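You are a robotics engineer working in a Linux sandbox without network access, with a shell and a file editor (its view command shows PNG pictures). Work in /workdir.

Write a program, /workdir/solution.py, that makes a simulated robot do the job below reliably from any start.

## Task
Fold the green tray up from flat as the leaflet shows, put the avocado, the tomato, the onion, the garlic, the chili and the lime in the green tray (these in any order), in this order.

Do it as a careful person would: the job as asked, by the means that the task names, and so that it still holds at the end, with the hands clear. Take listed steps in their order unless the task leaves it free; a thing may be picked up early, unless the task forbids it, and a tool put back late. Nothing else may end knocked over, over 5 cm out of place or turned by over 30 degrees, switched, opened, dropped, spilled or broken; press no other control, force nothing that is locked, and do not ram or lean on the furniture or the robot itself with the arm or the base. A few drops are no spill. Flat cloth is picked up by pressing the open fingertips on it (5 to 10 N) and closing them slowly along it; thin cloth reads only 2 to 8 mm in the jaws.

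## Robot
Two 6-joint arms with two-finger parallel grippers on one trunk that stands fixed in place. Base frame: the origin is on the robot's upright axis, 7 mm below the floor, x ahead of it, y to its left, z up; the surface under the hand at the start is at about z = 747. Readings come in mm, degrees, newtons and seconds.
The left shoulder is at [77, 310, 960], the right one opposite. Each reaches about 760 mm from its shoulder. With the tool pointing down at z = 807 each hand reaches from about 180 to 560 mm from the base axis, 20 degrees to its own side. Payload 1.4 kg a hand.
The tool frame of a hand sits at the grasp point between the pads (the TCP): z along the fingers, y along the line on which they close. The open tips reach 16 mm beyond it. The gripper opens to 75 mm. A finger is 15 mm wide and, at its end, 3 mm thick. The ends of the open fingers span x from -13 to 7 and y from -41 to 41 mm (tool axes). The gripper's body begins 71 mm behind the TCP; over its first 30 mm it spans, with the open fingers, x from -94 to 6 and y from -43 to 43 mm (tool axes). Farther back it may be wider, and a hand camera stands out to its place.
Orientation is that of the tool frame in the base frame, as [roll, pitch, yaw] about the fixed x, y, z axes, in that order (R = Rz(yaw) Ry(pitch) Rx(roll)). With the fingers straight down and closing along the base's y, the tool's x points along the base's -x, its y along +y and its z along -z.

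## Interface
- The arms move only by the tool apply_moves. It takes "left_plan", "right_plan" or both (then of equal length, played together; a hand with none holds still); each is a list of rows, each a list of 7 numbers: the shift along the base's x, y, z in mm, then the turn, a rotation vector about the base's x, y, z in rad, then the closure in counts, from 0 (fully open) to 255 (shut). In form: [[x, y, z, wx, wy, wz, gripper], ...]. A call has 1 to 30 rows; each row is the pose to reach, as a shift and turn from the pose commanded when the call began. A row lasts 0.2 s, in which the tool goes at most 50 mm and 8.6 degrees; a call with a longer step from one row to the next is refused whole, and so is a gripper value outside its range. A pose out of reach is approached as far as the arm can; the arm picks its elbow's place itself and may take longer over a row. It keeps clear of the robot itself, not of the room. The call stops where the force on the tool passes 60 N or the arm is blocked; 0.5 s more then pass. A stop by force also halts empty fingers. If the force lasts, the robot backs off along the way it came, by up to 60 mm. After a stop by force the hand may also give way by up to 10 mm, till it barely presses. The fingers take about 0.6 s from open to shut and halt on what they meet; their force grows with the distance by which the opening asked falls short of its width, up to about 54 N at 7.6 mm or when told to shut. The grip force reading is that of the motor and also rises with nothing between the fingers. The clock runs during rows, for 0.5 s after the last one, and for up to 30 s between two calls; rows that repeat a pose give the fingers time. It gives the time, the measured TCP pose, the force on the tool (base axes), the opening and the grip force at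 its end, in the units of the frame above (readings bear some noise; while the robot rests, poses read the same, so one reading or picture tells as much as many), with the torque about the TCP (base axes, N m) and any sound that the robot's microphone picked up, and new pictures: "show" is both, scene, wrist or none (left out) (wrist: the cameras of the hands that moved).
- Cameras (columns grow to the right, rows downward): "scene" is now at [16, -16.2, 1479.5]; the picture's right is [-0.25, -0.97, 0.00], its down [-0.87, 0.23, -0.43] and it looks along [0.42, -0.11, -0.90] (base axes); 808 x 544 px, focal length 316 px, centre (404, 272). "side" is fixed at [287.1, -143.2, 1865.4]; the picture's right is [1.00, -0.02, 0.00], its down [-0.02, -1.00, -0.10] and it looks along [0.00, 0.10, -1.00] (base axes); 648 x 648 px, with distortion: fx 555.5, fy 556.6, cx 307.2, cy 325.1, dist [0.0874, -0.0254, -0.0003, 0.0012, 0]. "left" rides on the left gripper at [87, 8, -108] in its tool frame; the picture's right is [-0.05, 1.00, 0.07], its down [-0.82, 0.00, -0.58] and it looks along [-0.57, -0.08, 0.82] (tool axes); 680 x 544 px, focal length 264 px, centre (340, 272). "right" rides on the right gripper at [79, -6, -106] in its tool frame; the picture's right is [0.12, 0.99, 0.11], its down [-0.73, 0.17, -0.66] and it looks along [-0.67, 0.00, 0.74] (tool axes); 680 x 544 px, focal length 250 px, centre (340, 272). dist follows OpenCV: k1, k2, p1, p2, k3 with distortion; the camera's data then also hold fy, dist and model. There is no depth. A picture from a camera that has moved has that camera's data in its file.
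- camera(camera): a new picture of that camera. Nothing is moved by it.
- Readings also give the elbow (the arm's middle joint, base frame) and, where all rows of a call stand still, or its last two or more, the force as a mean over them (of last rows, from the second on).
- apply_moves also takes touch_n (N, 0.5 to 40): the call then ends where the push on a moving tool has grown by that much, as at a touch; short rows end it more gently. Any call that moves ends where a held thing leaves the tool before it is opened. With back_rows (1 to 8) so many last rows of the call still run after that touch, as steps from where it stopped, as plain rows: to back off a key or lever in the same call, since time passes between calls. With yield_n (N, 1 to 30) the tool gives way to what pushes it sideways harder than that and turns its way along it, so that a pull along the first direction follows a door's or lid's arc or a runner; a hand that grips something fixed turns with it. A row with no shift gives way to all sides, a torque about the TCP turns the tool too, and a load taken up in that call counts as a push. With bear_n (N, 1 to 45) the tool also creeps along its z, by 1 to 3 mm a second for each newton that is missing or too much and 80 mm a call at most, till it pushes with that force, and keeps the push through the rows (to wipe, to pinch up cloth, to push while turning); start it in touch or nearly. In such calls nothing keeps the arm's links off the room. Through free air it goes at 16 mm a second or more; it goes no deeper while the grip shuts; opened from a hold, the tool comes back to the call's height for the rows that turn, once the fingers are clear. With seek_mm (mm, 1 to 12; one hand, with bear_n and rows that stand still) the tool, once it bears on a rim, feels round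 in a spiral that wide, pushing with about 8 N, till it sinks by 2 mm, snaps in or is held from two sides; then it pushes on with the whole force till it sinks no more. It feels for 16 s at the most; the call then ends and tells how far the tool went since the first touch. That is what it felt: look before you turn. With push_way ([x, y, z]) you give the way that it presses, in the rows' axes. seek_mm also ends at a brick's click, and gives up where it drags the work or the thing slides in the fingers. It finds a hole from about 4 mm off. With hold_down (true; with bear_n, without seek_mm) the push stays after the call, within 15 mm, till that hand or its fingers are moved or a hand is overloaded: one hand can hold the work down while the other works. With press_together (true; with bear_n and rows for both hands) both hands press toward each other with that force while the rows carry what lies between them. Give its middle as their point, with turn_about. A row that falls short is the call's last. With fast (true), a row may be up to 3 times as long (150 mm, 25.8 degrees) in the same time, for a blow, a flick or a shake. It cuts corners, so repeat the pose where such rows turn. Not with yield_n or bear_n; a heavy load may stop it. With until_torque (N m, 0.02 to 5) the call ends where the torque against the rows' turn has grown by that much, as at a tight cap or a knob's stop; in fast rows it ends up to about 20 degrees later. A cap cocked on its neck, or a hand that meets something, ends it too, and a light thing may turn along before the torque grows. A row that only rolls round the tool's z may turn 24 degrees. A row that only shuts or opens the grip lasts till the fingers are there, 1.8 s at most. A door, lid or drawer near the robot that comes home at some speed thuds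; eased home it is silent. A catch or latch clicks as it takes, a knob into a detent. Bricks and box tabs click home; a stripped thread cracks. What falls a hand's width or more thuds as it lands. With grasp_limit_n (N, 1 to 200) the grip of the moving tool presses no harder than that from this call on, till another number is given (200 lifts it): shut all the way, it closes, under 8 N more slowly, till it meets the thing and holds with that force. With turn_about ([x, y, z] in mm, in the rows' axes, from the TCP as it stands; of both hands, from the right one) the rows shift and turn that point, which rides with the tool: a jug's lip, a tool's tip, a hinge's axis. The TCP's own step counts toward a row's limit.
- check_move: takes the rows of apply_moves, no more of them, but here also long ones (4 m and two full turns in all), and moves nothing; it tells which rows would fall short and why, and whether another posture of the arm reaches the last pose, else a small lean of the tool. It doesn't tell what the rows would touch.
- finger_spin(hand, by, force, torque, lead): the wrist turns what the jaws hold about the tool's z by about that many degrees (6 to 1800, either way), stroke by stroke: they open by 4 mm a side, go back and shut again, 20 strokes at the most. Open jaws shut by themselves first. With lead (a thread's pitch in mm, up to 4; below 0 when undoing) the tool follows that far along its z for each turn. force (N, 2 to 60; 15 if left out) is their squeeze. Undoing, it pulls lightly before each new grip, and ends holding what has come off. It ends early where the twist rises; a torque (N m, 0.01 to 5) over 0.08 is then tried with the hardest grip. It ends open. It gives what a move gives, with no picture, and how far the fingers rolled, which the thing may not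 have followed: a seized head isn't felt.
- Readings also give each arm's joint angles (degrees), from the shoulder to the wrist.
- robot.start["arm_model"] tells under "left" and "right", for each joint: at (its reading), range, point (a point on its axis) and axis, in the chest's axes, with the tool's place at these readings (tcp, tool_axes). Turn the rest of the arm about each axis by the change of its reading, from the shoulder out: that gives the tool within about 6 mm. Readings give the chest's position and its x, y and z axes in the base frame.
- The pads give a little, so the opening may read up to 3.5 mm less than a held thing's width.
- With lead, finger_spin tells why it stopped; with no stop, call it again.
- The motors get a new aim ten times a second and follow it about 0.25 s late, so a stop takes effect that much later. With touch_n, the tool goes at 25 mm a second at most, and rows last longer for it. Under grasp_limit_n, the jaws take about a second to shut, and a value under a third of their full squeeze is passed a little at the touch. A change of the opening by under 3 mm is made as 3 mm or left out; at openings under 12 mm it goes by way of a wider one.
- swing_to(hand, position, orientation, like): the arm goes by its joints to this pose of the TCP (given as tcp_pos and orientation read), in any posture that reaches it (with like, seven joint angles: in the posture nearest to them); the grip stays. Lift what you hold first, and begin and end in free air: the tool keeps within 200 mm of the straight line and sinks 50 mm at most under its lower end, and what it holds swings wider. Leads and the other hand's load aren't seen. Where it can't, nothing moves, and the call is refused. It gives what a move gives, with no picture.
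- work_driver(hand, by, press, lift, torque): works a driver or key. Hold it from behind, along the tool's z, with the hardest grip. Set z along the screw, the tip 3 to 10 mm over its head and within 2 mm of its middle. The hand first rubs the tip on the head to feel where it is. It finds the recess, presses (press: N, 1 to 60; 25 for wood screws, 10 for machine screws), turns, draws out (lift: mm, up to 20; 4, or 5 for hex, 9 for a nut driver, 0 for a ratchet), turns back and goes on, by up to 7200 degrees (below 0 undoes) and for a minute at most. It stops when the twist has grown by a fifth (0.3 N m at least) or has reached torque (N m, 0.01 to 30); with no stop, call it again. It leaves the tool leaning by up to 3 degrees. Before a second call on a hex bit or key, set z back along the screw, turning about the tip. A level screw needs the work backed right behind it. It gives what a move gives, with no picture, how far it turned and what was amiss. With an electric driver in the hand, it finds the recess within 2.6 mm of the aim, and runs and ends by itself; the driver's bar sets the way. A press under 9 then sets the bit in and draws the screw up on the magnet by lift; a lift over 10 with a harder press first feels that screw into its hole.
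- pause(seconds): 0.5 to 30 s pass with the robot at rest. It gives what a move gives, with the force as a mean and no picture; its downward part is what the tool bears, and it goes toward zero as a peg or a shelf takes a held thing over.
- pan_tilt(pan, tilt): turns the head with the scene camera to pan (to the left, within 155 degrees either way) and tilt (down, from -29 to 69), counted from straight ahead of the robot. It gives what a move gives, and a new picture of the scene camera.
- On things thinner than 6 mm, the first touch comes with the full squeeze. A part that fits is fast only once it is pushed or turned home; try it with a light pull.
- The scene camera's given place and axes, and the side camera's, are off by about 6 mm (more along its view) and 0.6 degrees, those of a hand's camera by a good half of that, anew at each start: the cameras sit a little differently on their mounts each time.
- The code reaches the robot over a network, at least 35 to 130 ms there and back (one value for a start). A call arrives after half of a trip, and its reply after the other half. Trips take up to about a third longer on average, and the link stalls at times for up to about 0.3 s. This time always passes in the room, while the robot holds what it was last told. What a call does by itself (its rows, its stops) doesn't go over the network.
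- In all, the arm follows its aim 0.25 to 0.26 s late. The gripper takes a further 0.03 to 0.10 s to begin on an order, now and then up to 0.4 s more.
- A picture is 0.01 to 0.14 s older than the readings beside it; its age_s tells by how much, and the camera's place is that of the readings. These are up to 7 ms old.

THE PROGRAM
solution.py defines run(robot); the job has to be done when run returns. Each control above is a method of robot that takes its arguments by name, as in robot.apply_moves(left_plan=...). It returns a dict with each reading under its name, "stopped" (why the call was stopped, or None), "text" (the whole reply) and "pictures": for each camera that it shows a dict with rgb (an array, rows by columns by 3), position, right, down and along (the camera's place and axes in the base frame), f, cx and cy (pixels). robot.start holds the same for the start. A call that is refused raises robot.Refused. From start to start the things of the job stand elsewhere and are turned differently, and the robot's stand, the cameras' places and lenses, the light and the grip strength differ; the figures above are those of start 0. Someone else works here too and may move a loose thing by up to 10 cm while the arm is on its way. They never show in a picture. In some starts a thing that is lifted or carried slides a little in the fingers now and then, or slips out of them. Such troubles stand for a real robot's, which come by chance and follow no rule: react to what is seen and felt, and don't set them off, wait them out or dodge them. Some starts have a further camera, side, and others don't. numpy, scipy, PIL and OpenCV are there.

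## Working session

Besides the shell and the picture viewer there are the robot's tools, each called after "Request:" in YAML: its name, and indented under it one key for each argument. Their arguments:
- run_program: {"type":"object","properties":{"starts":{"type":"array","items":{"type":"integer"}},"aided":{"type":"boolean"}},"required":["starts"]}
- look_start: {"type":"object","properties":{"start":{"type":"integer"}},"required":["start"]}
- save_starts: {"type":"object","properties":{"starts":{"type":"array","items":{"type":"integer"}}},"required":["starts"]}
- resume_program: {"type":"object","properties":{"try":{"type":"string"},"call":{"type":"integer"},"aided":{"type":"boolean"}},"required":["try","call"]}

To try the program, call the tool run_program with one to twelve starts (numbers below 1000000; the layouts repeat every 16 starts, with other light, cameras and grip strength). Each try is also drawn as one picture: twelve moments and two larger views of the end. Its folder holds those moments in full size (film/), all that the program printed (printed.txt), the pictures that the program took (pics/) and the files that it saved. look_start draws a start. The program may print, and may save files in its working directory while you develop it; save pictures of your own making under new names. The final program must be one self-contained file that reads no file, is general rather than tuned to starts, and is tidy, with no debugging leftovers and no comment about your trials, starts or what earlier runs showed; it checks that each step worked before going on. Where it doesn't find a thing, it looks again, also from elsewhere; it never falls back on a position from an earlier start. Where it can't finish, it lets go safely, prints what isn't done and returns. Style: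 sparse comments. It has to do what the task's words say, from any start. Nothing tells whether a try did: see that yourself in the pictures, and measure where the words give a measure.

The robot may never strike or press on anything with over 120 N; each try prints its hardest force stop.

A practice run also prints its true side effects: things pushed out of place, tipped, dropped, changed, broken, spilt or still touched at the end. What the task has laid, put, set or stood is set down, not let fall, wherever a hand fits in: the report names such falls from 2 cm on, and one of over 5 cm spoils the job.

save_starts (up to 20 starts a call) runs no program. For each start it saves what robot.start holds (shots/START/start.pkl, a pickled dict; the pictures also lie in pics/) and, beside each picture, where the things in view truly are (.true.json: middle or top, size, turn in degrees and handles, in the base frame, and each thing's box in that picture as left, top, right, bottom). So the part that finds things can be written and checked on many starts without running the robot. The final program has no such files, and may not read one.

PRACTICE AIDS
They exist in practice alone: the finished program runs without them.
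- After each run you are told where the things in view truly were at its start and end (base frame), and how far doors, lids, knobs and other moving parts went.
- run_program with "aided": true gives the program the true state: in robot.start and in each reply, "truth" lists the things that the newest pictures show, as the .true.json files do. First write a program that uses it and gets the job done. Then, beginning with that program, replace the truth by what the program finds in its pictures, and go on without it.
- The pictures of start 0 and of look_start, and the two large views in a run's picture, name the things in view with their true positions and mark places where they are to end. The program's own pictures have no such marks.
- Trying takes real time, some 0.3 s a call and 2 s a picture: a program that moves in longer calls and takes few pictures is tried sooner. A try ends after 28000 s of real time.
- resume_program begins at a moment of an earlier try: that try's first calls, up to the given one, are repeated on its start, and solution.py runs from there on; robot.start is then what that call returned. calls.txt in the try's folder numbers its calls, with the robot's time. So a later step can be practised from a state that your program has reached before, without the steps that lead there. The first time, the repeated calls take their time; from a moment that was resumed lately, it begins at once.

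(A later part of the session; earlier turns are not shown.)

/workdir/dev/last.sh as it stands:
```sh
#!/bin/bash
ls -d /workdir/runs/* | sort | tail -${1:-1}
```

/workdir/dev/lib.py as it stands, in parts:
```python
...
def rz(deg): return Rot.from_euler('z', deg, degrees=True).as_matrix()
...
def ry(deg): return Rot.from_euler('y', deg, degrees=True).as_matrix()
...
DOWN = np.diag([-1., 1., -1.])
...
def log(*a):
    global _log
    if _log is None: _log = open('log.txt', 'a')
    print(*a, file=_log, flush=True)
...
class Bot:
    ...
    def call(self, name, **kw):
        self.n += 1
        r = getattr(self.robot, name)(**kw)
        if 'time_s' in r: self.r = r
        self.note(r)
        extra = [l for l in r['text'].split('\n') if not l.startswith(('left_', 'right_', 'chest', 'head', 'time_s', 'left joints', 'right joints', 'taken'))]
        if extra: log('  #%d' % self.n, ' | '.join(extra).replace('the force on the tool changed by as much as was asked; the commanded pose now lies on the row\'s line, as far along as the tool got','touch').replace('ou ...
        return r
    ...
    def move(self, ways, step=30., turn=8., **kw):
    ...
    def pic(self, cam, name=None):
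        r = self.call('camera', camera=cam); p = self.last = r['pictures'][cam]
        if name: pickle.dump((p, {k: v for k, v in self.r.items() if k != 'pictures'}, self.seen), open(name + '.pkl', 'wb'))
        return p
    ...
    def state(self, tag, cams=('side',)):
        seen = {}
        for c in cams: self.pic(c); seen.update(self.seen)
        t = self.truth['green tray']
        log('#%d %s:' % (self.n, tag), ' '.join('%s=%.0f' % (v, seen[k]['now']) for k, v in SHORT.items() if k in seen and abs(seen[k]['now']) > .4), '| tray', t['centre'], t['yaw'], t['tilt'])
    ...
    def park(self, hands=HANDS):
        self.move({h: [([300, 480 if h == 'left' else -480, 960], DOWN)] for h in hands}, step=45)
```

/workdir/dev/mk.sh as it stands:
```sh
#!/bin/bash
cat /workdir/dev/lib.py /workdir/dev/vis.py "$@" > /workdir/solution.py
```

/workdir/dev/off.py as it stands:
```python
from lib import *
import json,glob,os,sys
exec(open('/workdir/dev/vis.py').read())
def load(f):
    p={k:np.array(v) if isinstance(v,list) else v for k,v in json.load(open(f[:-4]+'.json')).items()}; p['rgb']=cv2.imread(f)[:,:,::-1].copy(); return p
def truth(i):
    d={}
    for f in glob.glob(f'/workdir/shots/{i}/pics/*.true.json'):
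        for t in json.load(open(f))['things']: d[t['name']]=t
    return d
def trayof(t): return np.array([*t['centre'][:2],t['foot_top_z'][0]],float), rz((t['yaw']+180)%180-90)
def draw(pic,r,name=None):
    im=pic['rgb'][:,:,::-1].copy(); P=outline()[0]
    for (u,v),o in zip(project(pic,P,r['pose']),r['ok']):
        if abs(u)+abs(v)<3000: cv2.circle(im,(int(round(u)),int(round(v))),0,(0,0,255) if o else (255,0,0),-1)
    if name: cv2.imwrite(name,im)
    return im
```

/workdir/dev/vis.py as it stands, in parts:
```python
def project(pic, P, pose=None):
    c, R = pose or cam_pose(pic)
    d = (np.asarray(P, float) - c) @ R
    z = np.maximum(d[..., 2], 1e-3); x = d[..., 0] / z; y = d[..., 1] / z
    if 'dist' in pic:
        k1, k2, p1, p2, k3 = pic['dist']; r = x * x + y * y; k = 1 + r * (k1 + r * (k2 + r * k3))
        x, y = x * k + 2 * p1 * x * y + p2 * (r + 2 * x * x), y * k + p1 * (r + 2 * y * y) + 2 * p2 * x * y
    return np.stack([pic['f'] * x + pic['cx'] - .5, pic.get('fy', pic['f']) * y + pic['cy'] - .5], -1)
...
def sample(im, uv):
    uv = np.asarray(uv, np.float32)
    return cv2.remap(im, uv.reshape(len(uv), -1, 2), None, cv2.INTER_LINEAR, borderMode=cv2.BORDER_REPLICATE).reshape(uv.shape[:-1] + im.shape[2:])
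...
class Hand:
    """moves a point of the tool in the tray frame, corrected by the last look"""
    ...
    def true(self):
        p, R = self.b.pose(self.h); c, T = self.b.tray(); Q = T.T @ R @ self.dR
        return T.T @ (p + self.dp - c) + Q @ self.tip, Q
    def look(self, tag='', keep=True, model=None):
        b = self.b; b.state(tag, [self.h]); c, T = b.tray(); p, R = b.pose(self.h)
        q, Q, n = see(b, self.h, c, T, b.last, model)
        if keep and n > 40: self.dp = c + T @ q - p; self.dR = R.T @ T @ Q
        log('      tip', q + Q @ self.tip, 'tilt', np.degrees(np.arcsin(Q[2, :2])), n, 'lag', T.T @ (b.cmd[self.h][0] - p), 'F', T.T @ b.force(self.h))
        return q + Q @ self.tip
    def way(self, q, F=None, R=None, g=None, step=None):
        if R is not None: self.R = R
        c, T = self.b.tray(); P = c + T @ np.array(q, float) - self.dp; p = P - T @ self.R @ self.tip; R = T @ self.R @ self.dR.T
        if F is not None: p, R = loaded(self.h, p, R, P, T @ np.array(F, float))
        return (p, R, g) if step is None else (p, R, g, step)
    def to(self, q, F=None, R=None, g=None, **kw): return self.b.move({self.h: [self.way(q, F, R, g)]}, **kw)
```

```bash
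cd /workdir/dev && python3 -c "
from off import *
s=.3
X,Y=np.meshgrid(np.arange(850,80,-1/s),np.arange(620,-620,-1/s),indexing='ij')
ims=[]
for i in range(16):
    st=pickle.load(open(f'../shots/{i}/start.pkl','rb')); pic=st['pictures']['side']; c,T=trayof(truth(i)['green tray'])
    im=sample(pic['rgb'],project(pic,np.dstack([X,Y,X*0+c[2]])))[:,:,::-1].copy()
    for y in (300,-300): cv2.circle(im,(int((620-y)*s),int((850-60)*s)),int(515*s),(255,0,0),1)
    cv2.line(im,(0,int((850-166)*s)),(999,int((850-166)*s)),(0,0,255))
    cv2.putText(im,str(i),(5,20),0,.6,(0,0,255),2); ims.append(im)
cv2.imwrite('../view/a.png',np.vstack([np.hstack(ims[r*4:r*4+4]) for r in range(4)]))
"
```

```text
(no output)
```

View /workdir/view/a.png

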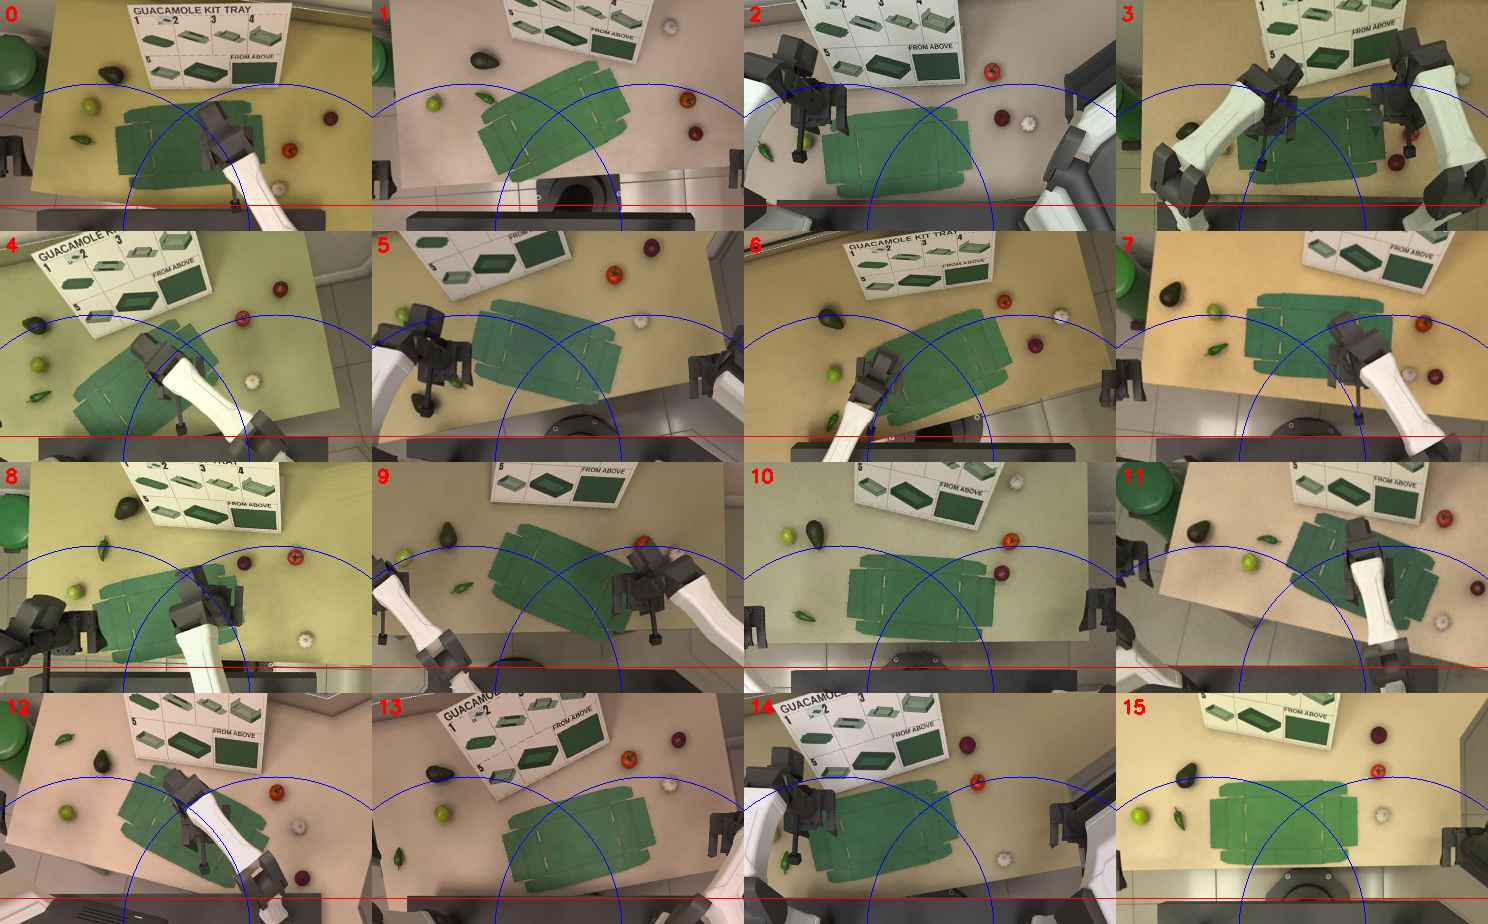

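```bash
cd /workdir/dev && cat > e10.py <<'EOF'
def leaned(az,lean,roll=0):
    """camera side toward azimuth az (+roll), body leaning toward az"""
    return rz(az)@ry(lean)@rz(180+roll)@DOWN
def run(robot):
    b=Bot(robot); b.call('pan_tilt',pan=0,tilt=62); b.park()
    L,H=Hand(b,'left'),Hand(b,'right')
    L.tip=np.array([6,0,16.]); hp=np.array([-60,10,0.])
    L.to(hp+[0,0,60],R=leaned(110,18),g=255); L.look(); L.to(hp+[0,0,12]); L.to(hp,step=4); s=L.look(); hp[2]=s[2]
    L.to(hp,(0,0,-35),step=3); L.look(keep=False)
    H.tip=np.array([0.5,-37.5,16]); y=-75
    H.to([140,y,60],R=ry(4)@rz(90)@DOWN); H.look(); H.to([146,y,6]); H.look(); H.to([146,y,-2],step=3); s=H.look('down'); z0=s[2]
    N=9
    b.move({'right':[H.way([140,y,z0-.5],(-N,0,0))],'left':[L.way(hp,(N/2,0,-35))]},step=4); H.look('push',keep=False)
    for a in (8,18,30,45,65):
        H.to([86.5+53.5*np.cos(np.radians(a)),y,z0+53.5*np.sin(np.radians(a))+2],(-N,0,3*(a<40)),step=4); H.look('lift %d'%a,keep=False)
        if b.truth['back wall']['now']<2: return
    H.to([135,y,50]); H.look('rel',False)
    H.to([135,y,30],g=150)
    for x in (90,78,66):
        H.to([x,y,40],(-7,0,0),step=6); H.look('push %d'%x,False)
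        H.to([112,y,40],g=60); b.state('rel',['right'])
    b.call('pause',seconds=25); b.state('later',['right','scene'])
EOF
./mk.sh e10.py; python3 dry.py 0
```

```text
dry ok; []
```

Request:
run_program:
  starts: [0]
  aided: true

```text
start 0: the program ran to its end; ended at 27 s after 21 calls; force stops 0; side effects: kit tray is still touched; picture: runs/018_start0/film.png
truly, at the start (base frame, mm): green tray middle [370.0, -15.0, 748.0], turned -85.0 degrees; avocado middle [597.0, 242.0, 775.0], turned 74.0 degrees; green tray inside top [374.0, -14.0, 750.0], turned -85.0 degrees; tomato middle [350.0, -342.0, 767.0], turned -90.0 degrees; onion middle [455.0, -477.0, 772.0], turned -125.0 degrees; garlic middle [223.0, -307.0, 768.0], turned -151.0 degrees; chili middle [387.0, 342.0, 758.0], turned -102.0 degrees; lime middle [492.0, 311.0, 770.0], turned 25.0 degrees; green tray right front ear middle [272.0, -192.0, 748.0], turned to 0.0 degrees (shut 90.0, open 0.0); green tray right outer wall middle [383.0, -174.0, 748.0], turned to 0.0 degrees (shut 90.0, open 0.0); green tray right wall top middle [385.0, -204.0, 748.0], turned to 0.0 degrees (shut 90.0, open 0.0); green tray front wall middle [257.0, -24.0, 748.0], turned to 0.0 degrees (shut 90.0, open 0.0); green tray right inner wall middle [388.0, -233.0, 748.0], turned to 0.0 degrees (shut 90.0, open 0.0); green tray left inner wall middle [352.0, 204.0, 748.0], turned to 0.0 degrees (shut 90.0, open 0.0); green tray right back ear middle [495.0, -174.0, 748.0], turned to 0.0 degrees (shut 90.0, open 0.0); green tray left wall top middle [354.0, 175.0, 748.0], turned to 0.0 degrees (shut 90.0, open 0.0)
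truly, at the end (base frame, mm): green tray middle [370.0, -15.0, 748.0], turned -85.0 degrees; avocado middle [597.0, 242.0, 775.0], turned 74.0 degrees; green tray inside top [374.0, -14.0, 750.0], turned -85.0 degrees; tomato middle [350.0, -342.0, 767.0], turned -90.0 degrees; onion middle [455.0, -477.0, 772.0], turned -125.0 degrees; garlic middle [223.0, -307.0, 768.0], turned -151.0 degrees; chili middle [387.0, 342.0, 758.0], turned -102.0 degrees; lime middle [492.0, 311.0, 770.0], turned 25.0 degrees; green tray front wall middle [257.0, -24.0, 748.0], turned to 0.0 degrees (shut 90.0, open 0.0); green tray back wall middle [482.0, -5.0, 748.0], turned to 0.2 degrees (shut 90.0, open 0.0); green tray right back ear middle [495.0, -174.0, 748.0], turned to 0.0 degrees (shut 90.0, open 0.0); green tray right outer wall middle [383.0, -174.0, 748.0], turned to 0.0 degrees (shut 90.0, open 0.0); green tray right wall top middle [385.0, -204.0, 748.0], turned to -0.0 degrees (shut 90.0, open 0.0); green tray left outer wall middle [357.0, 145.0, 748.0], turned to 0.0 degrees (shut 90.0, open 0.0); green tray right inner wall middle [387.0, -233.0, 748.0], turned to -0.0 degrees (shut 90.0, open 0.0); green tray left front ear middle [244.0, 145.0, 748.0], turned to 0.0 degrees (shut 90.0, open 0.0)
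truly, parts that move: green tray right front ear turns from 90 (shut) to 0 (open) degrees: 0 at the start, 0 to 0 on the way, 0 at the end; green tray right outer wall turns from 90 (shut) to 0 (open) degrees: 0 at the start, 0 to 0 on the way, 0 at the end; green tray right wall top turns from 90 (shut) to 0 (open) degrees: 0 at the start, 0 to 0 on the way, -0 at the end; green tray front wall turns from 90 (shut) to 0 (open) degrees: 0 at the start, 0 to 0 on the way, 0 at the end; green tray right inner wall turns from 90 (shut) to 0 (open) degrees: 0 at the start, 0 to 0 on the way, -0 at the end; green tray left inner wall turns from 90 (shut) to 0 (open) degrees: 0 at the start, 0 to 0 on the way, 0 at the end; green tray right back ear turns from 90 (shut) to 0 (open) degrees: 0 at the start, 0 to 0 on the way, 0 at the end; green tray left wall top turns from 90 (shut) to 0 (open) degrees: 0 at the start, 0 to 0 on the way, -0 at the end
```

```bash
cd /workdir; cat $(dev/last.sh)/log.txt
```

```text
#4 :  | tray [370.0, -15.0, 748.0] -85.0 0
      tip [-61.9  26.4  56.4] tilt [-15.   -3.2] 256 lag [ 0.9 -0.7  0.7] F [-1.9  3.  -0.3]
#7 :  | tray [370.0, -15.0, 748.0] -85.0 0
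      tip [-57.3  10.2   5.6] tilt [-18.   -0.3] 219 lag [ 0.6  0.1 -5.7] F [-3.3  3.9 15. ]
#9 :  | tray [370.0, -15.0, 748.0] -85.0 0
      tip [-57.3  10.1   5.6] tilt [-18.5   0.5] 219 lag [-24.7  37.  -20.2] F [ 0.7  1.3 36.8]
#11 :  | tray [370.0, -15.0, 748.0] -85.0 0
      tip [144.4 -68.5  62.2] tilt [-1.3  1.8] 198 lag [ 1.3  0.5 -0. ] F [-6.2 -3.1  0.1]
#13 :  | tray [370.0, -15.0, 748.0] -85.0 0
      tip [143.4 -75.7   6.9] tilt [-0.   4.1] 138 lag [ 1.2  0.  -1.4] F [-5.1 -1.8  1.4]
#15 down:  | tray [370.0, -15.0, 748.0] -85.0 0
      tip [146.3 -74.4  -0. ] tilt [-0.1  4.3] 133 lag [-0.  -0.2 -3. ] F [-1.   0.2  4.9]
#17 push:  | tray [370.0, -15.0, 748.0] -85.0 0
      tip [140.1 -75.5   1.7] tilt [-0.2  3.7] 132 lag [-37.3  -7.3   4. ] F [ 3.9 -0.8  2.4]
#19 lift 8: B=6 | tray [370.0, -15.0, 748.0] -85.0 0
      tip [139.1 -75.3   6. ] tilt [-0.1  4. ] 131 lag [-36.   -8.5   9.9] F [ 8.   0.2 -3.5]
#21 lift 18:  | tray [370.0, -15.0, 748.0] -85.0 0
      tip [116.9 -79.9  15.5] tilt [0.9 8. ] 104 lag [-13.4  -3.1   5.8] F [ 3.8  1.4 -0.1]
```

```bash
cd /workdir/dev && python3 - <<'EOF'
s=open('vis.py').read()
s=s.replace("log('      tip', q + Q @ self.tip,","log('      tip', q + Q @ self.tip, 'read', self.true()[0],")
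open('vis.py','w').write(s)
s=open('e10.py').read()
i=s.index("    b=Bot(robot)"); j=s.index("    H.to([135,y,50])")
s=s[:i]+"""    b=Bot(robot); L,H=Hand(b,'left'),Hand(b,'right'); H.tip=np.array([0.5,-37.5,16]); y=-75; H.R=ry(4)@rz(90)@DOWN
    b.cmd['right']=(b.cmd['right'][0]+[0,-.2,-3],b.cmd['right'][1])
    z0=H.look()[2]
    N=14
    H.to([140,y,z0-1],(-4,0,-2),step=4); H.look('push',keep=False)
    H.to([140,y,z0-1],(-N,0,-2),step=4); H.look('push',keep=False)
    for a in (4,9,14,20,30,45,65):
        H.to([86.5+53.5*np.cos(np.radians(a)),y,z0+53.5*np.sin(np.radians(a))+2],(-N if a<25 else -9,0,3*(a<25)),step=4); H.look('lift %d'%a,keep=False)
        if b.truth['back wall']['now']<1 and a>5: return
"""+s[j:]
open('e11.py','w').write(s)
EOF
./mk.sh e11.py; python3 dry.py 0
```

```text
Traceback (most recent call last):
  File "/workdir/dev/dry.py", line 26, in <module>
    runpy.run_path('/workdir/solution.py')['run'](R())
    ~~~~~~~~~~~~~~~~~~~~~~~~~~~~~~~~~~~~~~~~~~~~~^^^^^
  File "/workdir/solution.py", line 247, in run
    H.to([140,y,z0-1],(-4,0,-2),step=4); H.look('push',keep=False)
    ~~~~^^^^^^^^^^^^^^^^^^^^^^^^^^^^^^^
  File "/workdir/solution.py", line 238, in to
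    def to(self, q, F=None, R=None, g=None, **kw): return self.b.move({self.h: [self.way(q, F, R, g)]}, **kw)
                                                                                ~~~~~~~~^^^^^^^^^^^^
  File "/workdir/solution.py", line 236, in way
    if F is not None: p, R = loaded(self.h, p, R, P, T @ np.array(F, float))
                             ~~~~~~^^^^^^^^^^^^^^^^^^^^^^^^^^^^^^^^^^^^^^^^^
  File "/workdir/solution.py", line 55, in loaded
    return fk(hand, q + np.degrees(jac(hand, q, point)[:3].T @ F / KJ))[:2]
                                   ~~~^^^^^^^^^^^^^^^^
  File "/workdir/solution.py", line 50, in jac
    p, R, P, A = fk(hand, q)
                 ~~^^^^^^^^^
  File "/workdir/solution.py", line 42, in fk
    a = -s * np.radians(q[0]); u = np.array([np.cos(a), np.sin(a), 0]); n = np.array([-u[1], u[0], 0]); up = np.array([0, 0, 1.])
                        ~^^^
TypeError: 'NoneType' object is not subscriptable
```

Request:
resume_program:
  try: "018_start0"
  call: 14
  aided: true

```text
start 0: the program ran to its end; ended at 32 s after 15 calls; force stops 0; side effects: kit tray is still touched; picture: runs/019_start0/film.png
truly, at the start (base frame, mm): green tray middle [370.0, -15.0, 748.0], turned -85.0 degrees; avocado middle [597.0, 242.0, 775.0], turned 74.0 degrees; green tray inside top [374.0, -14.0, 750.0], turned -85.0 degrees; tomato middle [350.0, -342.0, 767.0], turned -90.0 degrees; onion middle [455.0, -477.0, 772.0], turned -125.0 degrees; garlic middle [223.0, -307.0, 768.0], turned -151.0 degrees; chili middle [387.0, 342.0, 758.0], turned -102.0 degrees; lime middle [492.0, 311.0, 770.0], turned 25.0 degrees; green tray right front ear middle [272.0, -192.0, 748.0], turned to 0.0 degrees (shut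 90.0, open 0.0); green tray right outer wall middle [383.0, -174.0, 748.0], turned to 0.0 degrees (shut 90.0, open 0.0); green tray right wall top middle [385.0, -204.0, 748.0], turned to 0.0 degrees (shut 90.0, open 0.0); green tray front wall middle [257.0, -24.0, 748.0], turned to 0.0 degrees (shut 90.0, open 0.0); green tray right inner wall middle [388.0, -233.0, 748.0], turned to 0.0 degrees (shut 90.0, open 0.0); green tray left inner wall middle [352.0, 204.0, 748.0], turned to 0.0 degrees (shut 90.0, open 0.0); green tray right back ear middle [495.0, -174.0, 748.0], turned to 0.0 degrees (shut 90.0, open 0.0); green tray left wall top middle [354.0, 175.0, 748.0], turned to 0.0 degrees (shut 90.0, open 0.0)
truly, at the end (base frame, mm): green tray middle [365.0, -18.0, 748.0], turned -87.0 degrees; avocado middle [597.0, 242.0, 775.0], turned 74.0 degrees; green tray inside top [369.0, -17.0, 750.0], turned -87.0 degrees; tomato middle [350.0, -342.0, 767.0], turned -90.0 degrees; onion middle [455.0, -477.0, 772.0], turned -125.0 degrees; garlic middle [223.0, -307.0, 768.0], turned -151.0 degrees; chili middle [387.0, 342.0, 758.0], turned -102.0 degrees; lime middle [492.0, 311.0, 770.0], turned 25.0 degrees; green tray front wall middle [252.0, -23.0, 748.0], turned to 0.0 degrees (shut 90.0, open 0.0); green tray back wall middle [478.0, -12.0, 748.0], turned to 0.0 degrees (shut 90.0, open 0.0); green tray right outer wall middle [372.0, -177.0, 748.0], turned to 0.0 degrees (shut 90.0, open 0.0); green tray right back ear middle [484.0, -181.0, 748.0], turned to -0.0 degrees (shut 90.0, open 0.0); green tray right wall top middle [374.0, -207.0, 748.0], turned to -0.0 degrees (shut 90.0, open 0.0); green tray right inner wall middle [375.0, -237.0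, 748.0], turned to -0.0 degrees (shut 90.0, open 0.0); green tray left outer wall middle [357.0, 142.0, 748.0], turned to 0.1 degrees (shut 90.0, open 0.0); green tray left front ear middle [245.0, 146.0, 748.0], turned to 0.0 degrees (shut 90.0, open 0.0)
truly, parts that move: green tray right front ear turns from 90 (shut) to 0 (open) degrees: 0 at the start, 0 to 0 on the way, 0 at the end; green tray right outer wall turns from 90 (shut) to 0 (open) degrees: 0 at the start, 0 to 0 on the way, 0 at the end; green tray right wall top turns from 90 (shut) to 0 (open) degrees: 0 at the start, 0 to 0 on the way, -0 at the end; green tray front wall turns from 90 (shut) to 0 (open) degrees: 0 at the start, 0 to 0 on the way, 0 at the end; green tray right inner wall turns from 90 (shut) to 0 (open) degrees: 0 at the start, 0 to 0 on the way, -0 at the end; green tray left inner wall turns from 90 (shut) to 0 (open) degrees: 0 at the start, 0 to 0 on the way, 0 at the end; green tray right back ear turns from 90 (shut) to 0 (open) degrees: 0 at the start, 0 to 0 on the way, -0 at the end; green tray left wall top turns from 90 (shut) to 0 (open) degrees: 0 at the start, 0 to 0 on the way, -0 at the end
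```

```bash
cd /workdir; cat $(dev/last.sh)/log.txt
```

```text
#1 :  | tray [370.0, -15.0, 748.0] -85.0 0
      tip [146.3 -74.1  -0.2] read [146.3 -74.1  -0.2] tilt [-0.1  4.3] 132 lag [-0.  -0.2 -3. ] F [-1.9 -0.   4.5]
#3 push:  | tray [370.0, -15.0, 748.0] -85.0 0
      tip [146.3 -74.3   0.1] read [142.5 -73.1  -1.2] tilt [-0.3  3.1] 138 lag [-22.2  -3.9  -1.2] F [-0.4 -1.1  5.2]
#5 push:  | tray [370.0, -15.0, 748.0] -85.0 0
      tip [140.2 -74.8   0.1] read [132.4 -74.7  -2.5] tilt [-0.3  4.1] 129 lag [-57.9  -9.4   8. ] F [11.2  1.6  7.8]
#7 lift 4: B=2 | tray [370.0, -15.0, 748.0] -85.0 0
      tip [139.5 -73.6   3.2] read [134.4 -74.    2.4] tilt [-0.2  4. ] 130 lag [-56.9 -11.7  15.4] F [10.9  1.  -2.1]
#9 lift 9: B=6 | tray [369.0, -15.0, 748.0] -85.0 0
      tip [139.6 -74.6   5.3] read [135.7 -73.9   5.9] tilt [-0.2  4.2] 131 lag [-57.6 -11.9  16.6] F [14.1  3.7 -3.9]
#11 lift 14: B=11 | tray [369.0, -15.0, 748.0] -85.0 0
      tip [138.1 -73.4  12.4] read [134.3 -74.1  10.8] tilt [-0.4  3.6] 139 lag [-57.9 -11.6  16.5] F [14.3  0.7 -3.8]
#13 lift 20: B=15 | tray [366.0, -17.0, 748.0] -87.0 0
      tip [138.1 -73.3  15.1] read [134.9 -71.6  15.1] tilt [0.6 4.7] 138 lag [-54.3 -10.2  17.3] F [11.5 -0.7 -5.6]
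#15 lift 30:  | tray [365.0, -18.0, 748.0] -87.0 0
      tip [ 92.6 -85.3  24.4] read [ 91.5 -84.   26.8] tilt [ 2.5 13. ] 134 lag [-1.9  1.   0.9] F [ 3.2  1.7 -0.7]
```

```bash
cd /workdir/dev && cat > e12.py <<'EOF'
def run(robot):
    b=Bot(robot); b.call('pan_tilt',pan=0,tilt=62); b.park()
    H=Hand(b,'right'); y=-75; R0=rz(90)@DOWN
    H.tip=np.array([0.5,39.5,16]); xi=66
    H.to([xi,y,60],R=ry(-2.3)@R0); H.look(); H.to([xi,y,10]); H.look(); H.to([xi,y,8]); H.to([xi,y,0],step=3); s=H.look('down')
    H.to(s,(0,0,-30),R=ry(0)@R0,step=3); H.look('press',False)
    H.to(s,(0,0,-30),g=255,grasp_limit_n=18); H.look('squeeze',False); log(b.r['right_grip_width'],b.r['right_gripper_force'])
    for a in (8,14,22,30,38):
        H.tip=np.array([0.5,b.r['right_grip_width']/2+2,16])
        H.to(s,(0,0,-30),R=ry(-a)@R0,step=5,turn=2); H.look('roll %d'%a,False); log(b.r['right_grip_width'],b.r['right_gripper_force'])
        if b.truth['back wall']['now']<1 and a>10: return
    H.to(s,(0,0,-10),R=ry(-20)@R0,step=5,turn=3)
    H.to(s,g=0); H.look('open',False)
EOF
./mk.sh e12.py
```

```text
(no output)
```

Request:
run_program:
  starts: [0]
  aided: true

```text
start 0: the program ran to its end; ended at 24 s after 17 calls; force stops 0; side effects: kit tray is still touched; picture: runs/020_start0/film.png
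truly, at the start (base frame, mm): green tray middle [370.0, -15.0, 748.0], turned -85.0 degrees; avocado middle [597.0, 242.0, 775.0], turned 74.0 degrees; green tray inside top [374.0, -14.0, 750.0], turned -85.0 degrees; tomato middle [350.0, -342.0, 767.0], turned -90.0 degrees; onion middle [455.0, -477.0, 772.0], turned -125.0 degrees; garlic middle [223.0, -307.0, 768.0], turned -151.0 degrees; chili middle [387.0, 342.0, 758.0], turned -102.0 degrees; lime middle [492.0, 311.0, 770.0], turned 25.0 degrees; green tray right front ear middle [272.0, -192.0, 748.0], turned to 0.0 degrees (shut 90.0, open 0.0); green tray right outer wall middle [383.0, -174.0, 748.0], turned to 0.0 degrees (shut 90.0, open 0.0); green tray right wall top middle [385.0, -204.0, 748.0], turned to 0.0 degrees (shut 90.0, open 0.0); green tray front wall middle [257.0, -24.0, 748.0], turned to 0.0 degrees (shut 90.0, open 0.0); green tray right inner wall middle [388.0, -233.0, 748.0], turned to 0.0 degrees (shut 90.0, open 0.0); green tray left inner wall middle [352.0, 204.0, 748.0], turned to 0.0 degrees (shut 90.0, open 0.0); green tray right back ear middle [495.0, -174.0, 748.0], turned to 0.0 degrees (shut 90.0, open 0.0); green tray left wall top middle [354.0, 175.0, 748.0], turned to 0.0 degrees (shut 90.0, open 0.0)
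truly, at the end (base frame, mm): green tray middle [370.0, -15.0, 748.0], turned -85.0 degrees; avocado middle [597.0, 242.0, 775.0], turned 74.0 degrees; green tray inside top [374.0, -14.0, 750.0], turned -85.0 degrees; tomato middle [350.0, -342.0, 767.0], turned -90.0 degrees; onion middle [455.0, -477.0, 772.0], turned -125.0 degrees; garlic middle [223.0, -307.0, 768.0], turned -151.0 degrees; chili middle [387.0, 342.0, 758.0], turned -102.0 degrees; lime middle [492.0, 311.0, 770.0], turned 25.0 degrees; green tray back wall middle [482.0, -5.0, 748.0], turned to 0.0 degrees (shut 90.0, open 0.0); green tray right back ear middle [495.0, -174.0, 748.0], turned to 0.0 degrees (shut 90.0, open 0.0); green tray right outer wall middle [383.0, -174.0, 748.0], turned to 0.0 degrees (shut 90.0, open 0.0); green tray right wall top middle [385.0, -204.0, 748.0], turned to -0.0 degrees (shut 90.0, open 0.0); green tray right inner wall middle [388.0, -233.0, 748.0], turned to -0.0 degrees (shut 90.0, open 0.0); green tray front wall middle [257.0, -24.0, 748.0], turned to -0.0 degrees (shut 90.0, open 0.0); green tray right front ear middle [272.0, -192.0, 748.0], turned to -0.0 degrees (shut 90.0, open 0.0); leaflet middle [654.0, -95.0, 880.0], turned -89.0 degrees
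truly, parts that move: green tray right front ear turns from 90 (shut) to 0 (open) degrees: 0 at the start, 0 to 0 on the way, -0 at the end; green tray right outer wall turns from 90 (shut) to 0 (open) degrees: 0 at the start, 0 to 0 on the way, 0 at the end; green tray right wall top turns from 90 (shut) to 0 (open) degrees: 0 at the start, 0 to 0 on the way, -0 at the end; green tray front wall turns from 90 (shut) to 0 (open) degrees: 0 at the start, 0 to 0 on the way, -0 at the end; green tray right inner wall turns from 90 (shut) to 0 (open) degrees: 0 at the start, 0 to 0 on the way, -0 at the end; green tray left inner wall turns from 90 (shut) to 0 (open) degrees: 0 at the start, 0 to 0 on the way, 0 at the end; green tray right back ear turns from 90 (shut) to 0 (open) degrees: 0 at the start, 0 to 0 on the way, 0 at the end; green tray left wall top turns from 90 (shut) to 0 (open) degrees: 0 at the start, 0 to 0 on the way, 0 at the end
```

```bash
cd /workdir; cat $(dev/last.sh)/log.txt
```

```text
#4 :  | tray [370.0, -15.0, 748.0] -85.0 0
      tip [ 70.9 -73.6  60.1] read [ 70.9 -73.6  60.1] tilt [-1.2 -4.4] 238 lag [ 0.3 -0.1  0.3] F [-3.9 -1.9 -0.3]
#6 :  | tray [370.0, -15.0, 748.0] -85.0 0
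      tip [ 64.6 -75.   11. ] read [ 64.6 -75.   11. ] tilt [-0.2 -2.8] 172 lag [ 0.5 -0.7 -0.2] F [-5.  -1.8  1. ]
#9 down:  | tray [370.0, -15.0, 748.0] -85.0 0
      tip [ 67.3 -75.3   2.7] read [ 67.3 -75.3   2.7] tilt [-0.1 -1.7] 185 lag [-0.3  0.7 -4.9] F [1.6 2.2 7.5]
#11 press:  | tray [370.0, -15.0, 748.0] -85.0 0
      tip [ 67.  -75.1   2.7] read [ 63.3 -75.8  -5.1] tilt [0.4 0. ] 175 lag [ 16.4  15.4 -23.9] F [-2.7  0.5 31.8]
#13 squeeze:  | tray [370.0, -15.0, 748.0] -85.0 0
      tip [ 60.5 -75.1   3. ] read [ 58.5 -75.4  -4.4] tilt [0.6 0.6] 164 lag [ 21.   15.6 -24.3] F [-5.   1.3 32.2]
57.5 14.3
#15 roll 8:  | tray [370.0, -15.0, 748.0] -85.0 0
      tip [ 55.8 -75.3   3.3] read [ 53.2 -76.4  -6.7] tilt [ 0.1 -6.6] 164 lag [  3.5  11.2 -19.7] F [-3.   1.1 30.7]
30.5 0.1
#17 roll 14:  | tray [370.0, -15.0, 748.0] -85.0 0
      tip [ 52.1 -75.3   1.3] read [ 50.5 -77.   -9.3] tilt [ -0.4 -12.5] 189 lag [-12.8   6.5 -18.6] F [-3.6  2.1 27.8]
0.0 41.6
```

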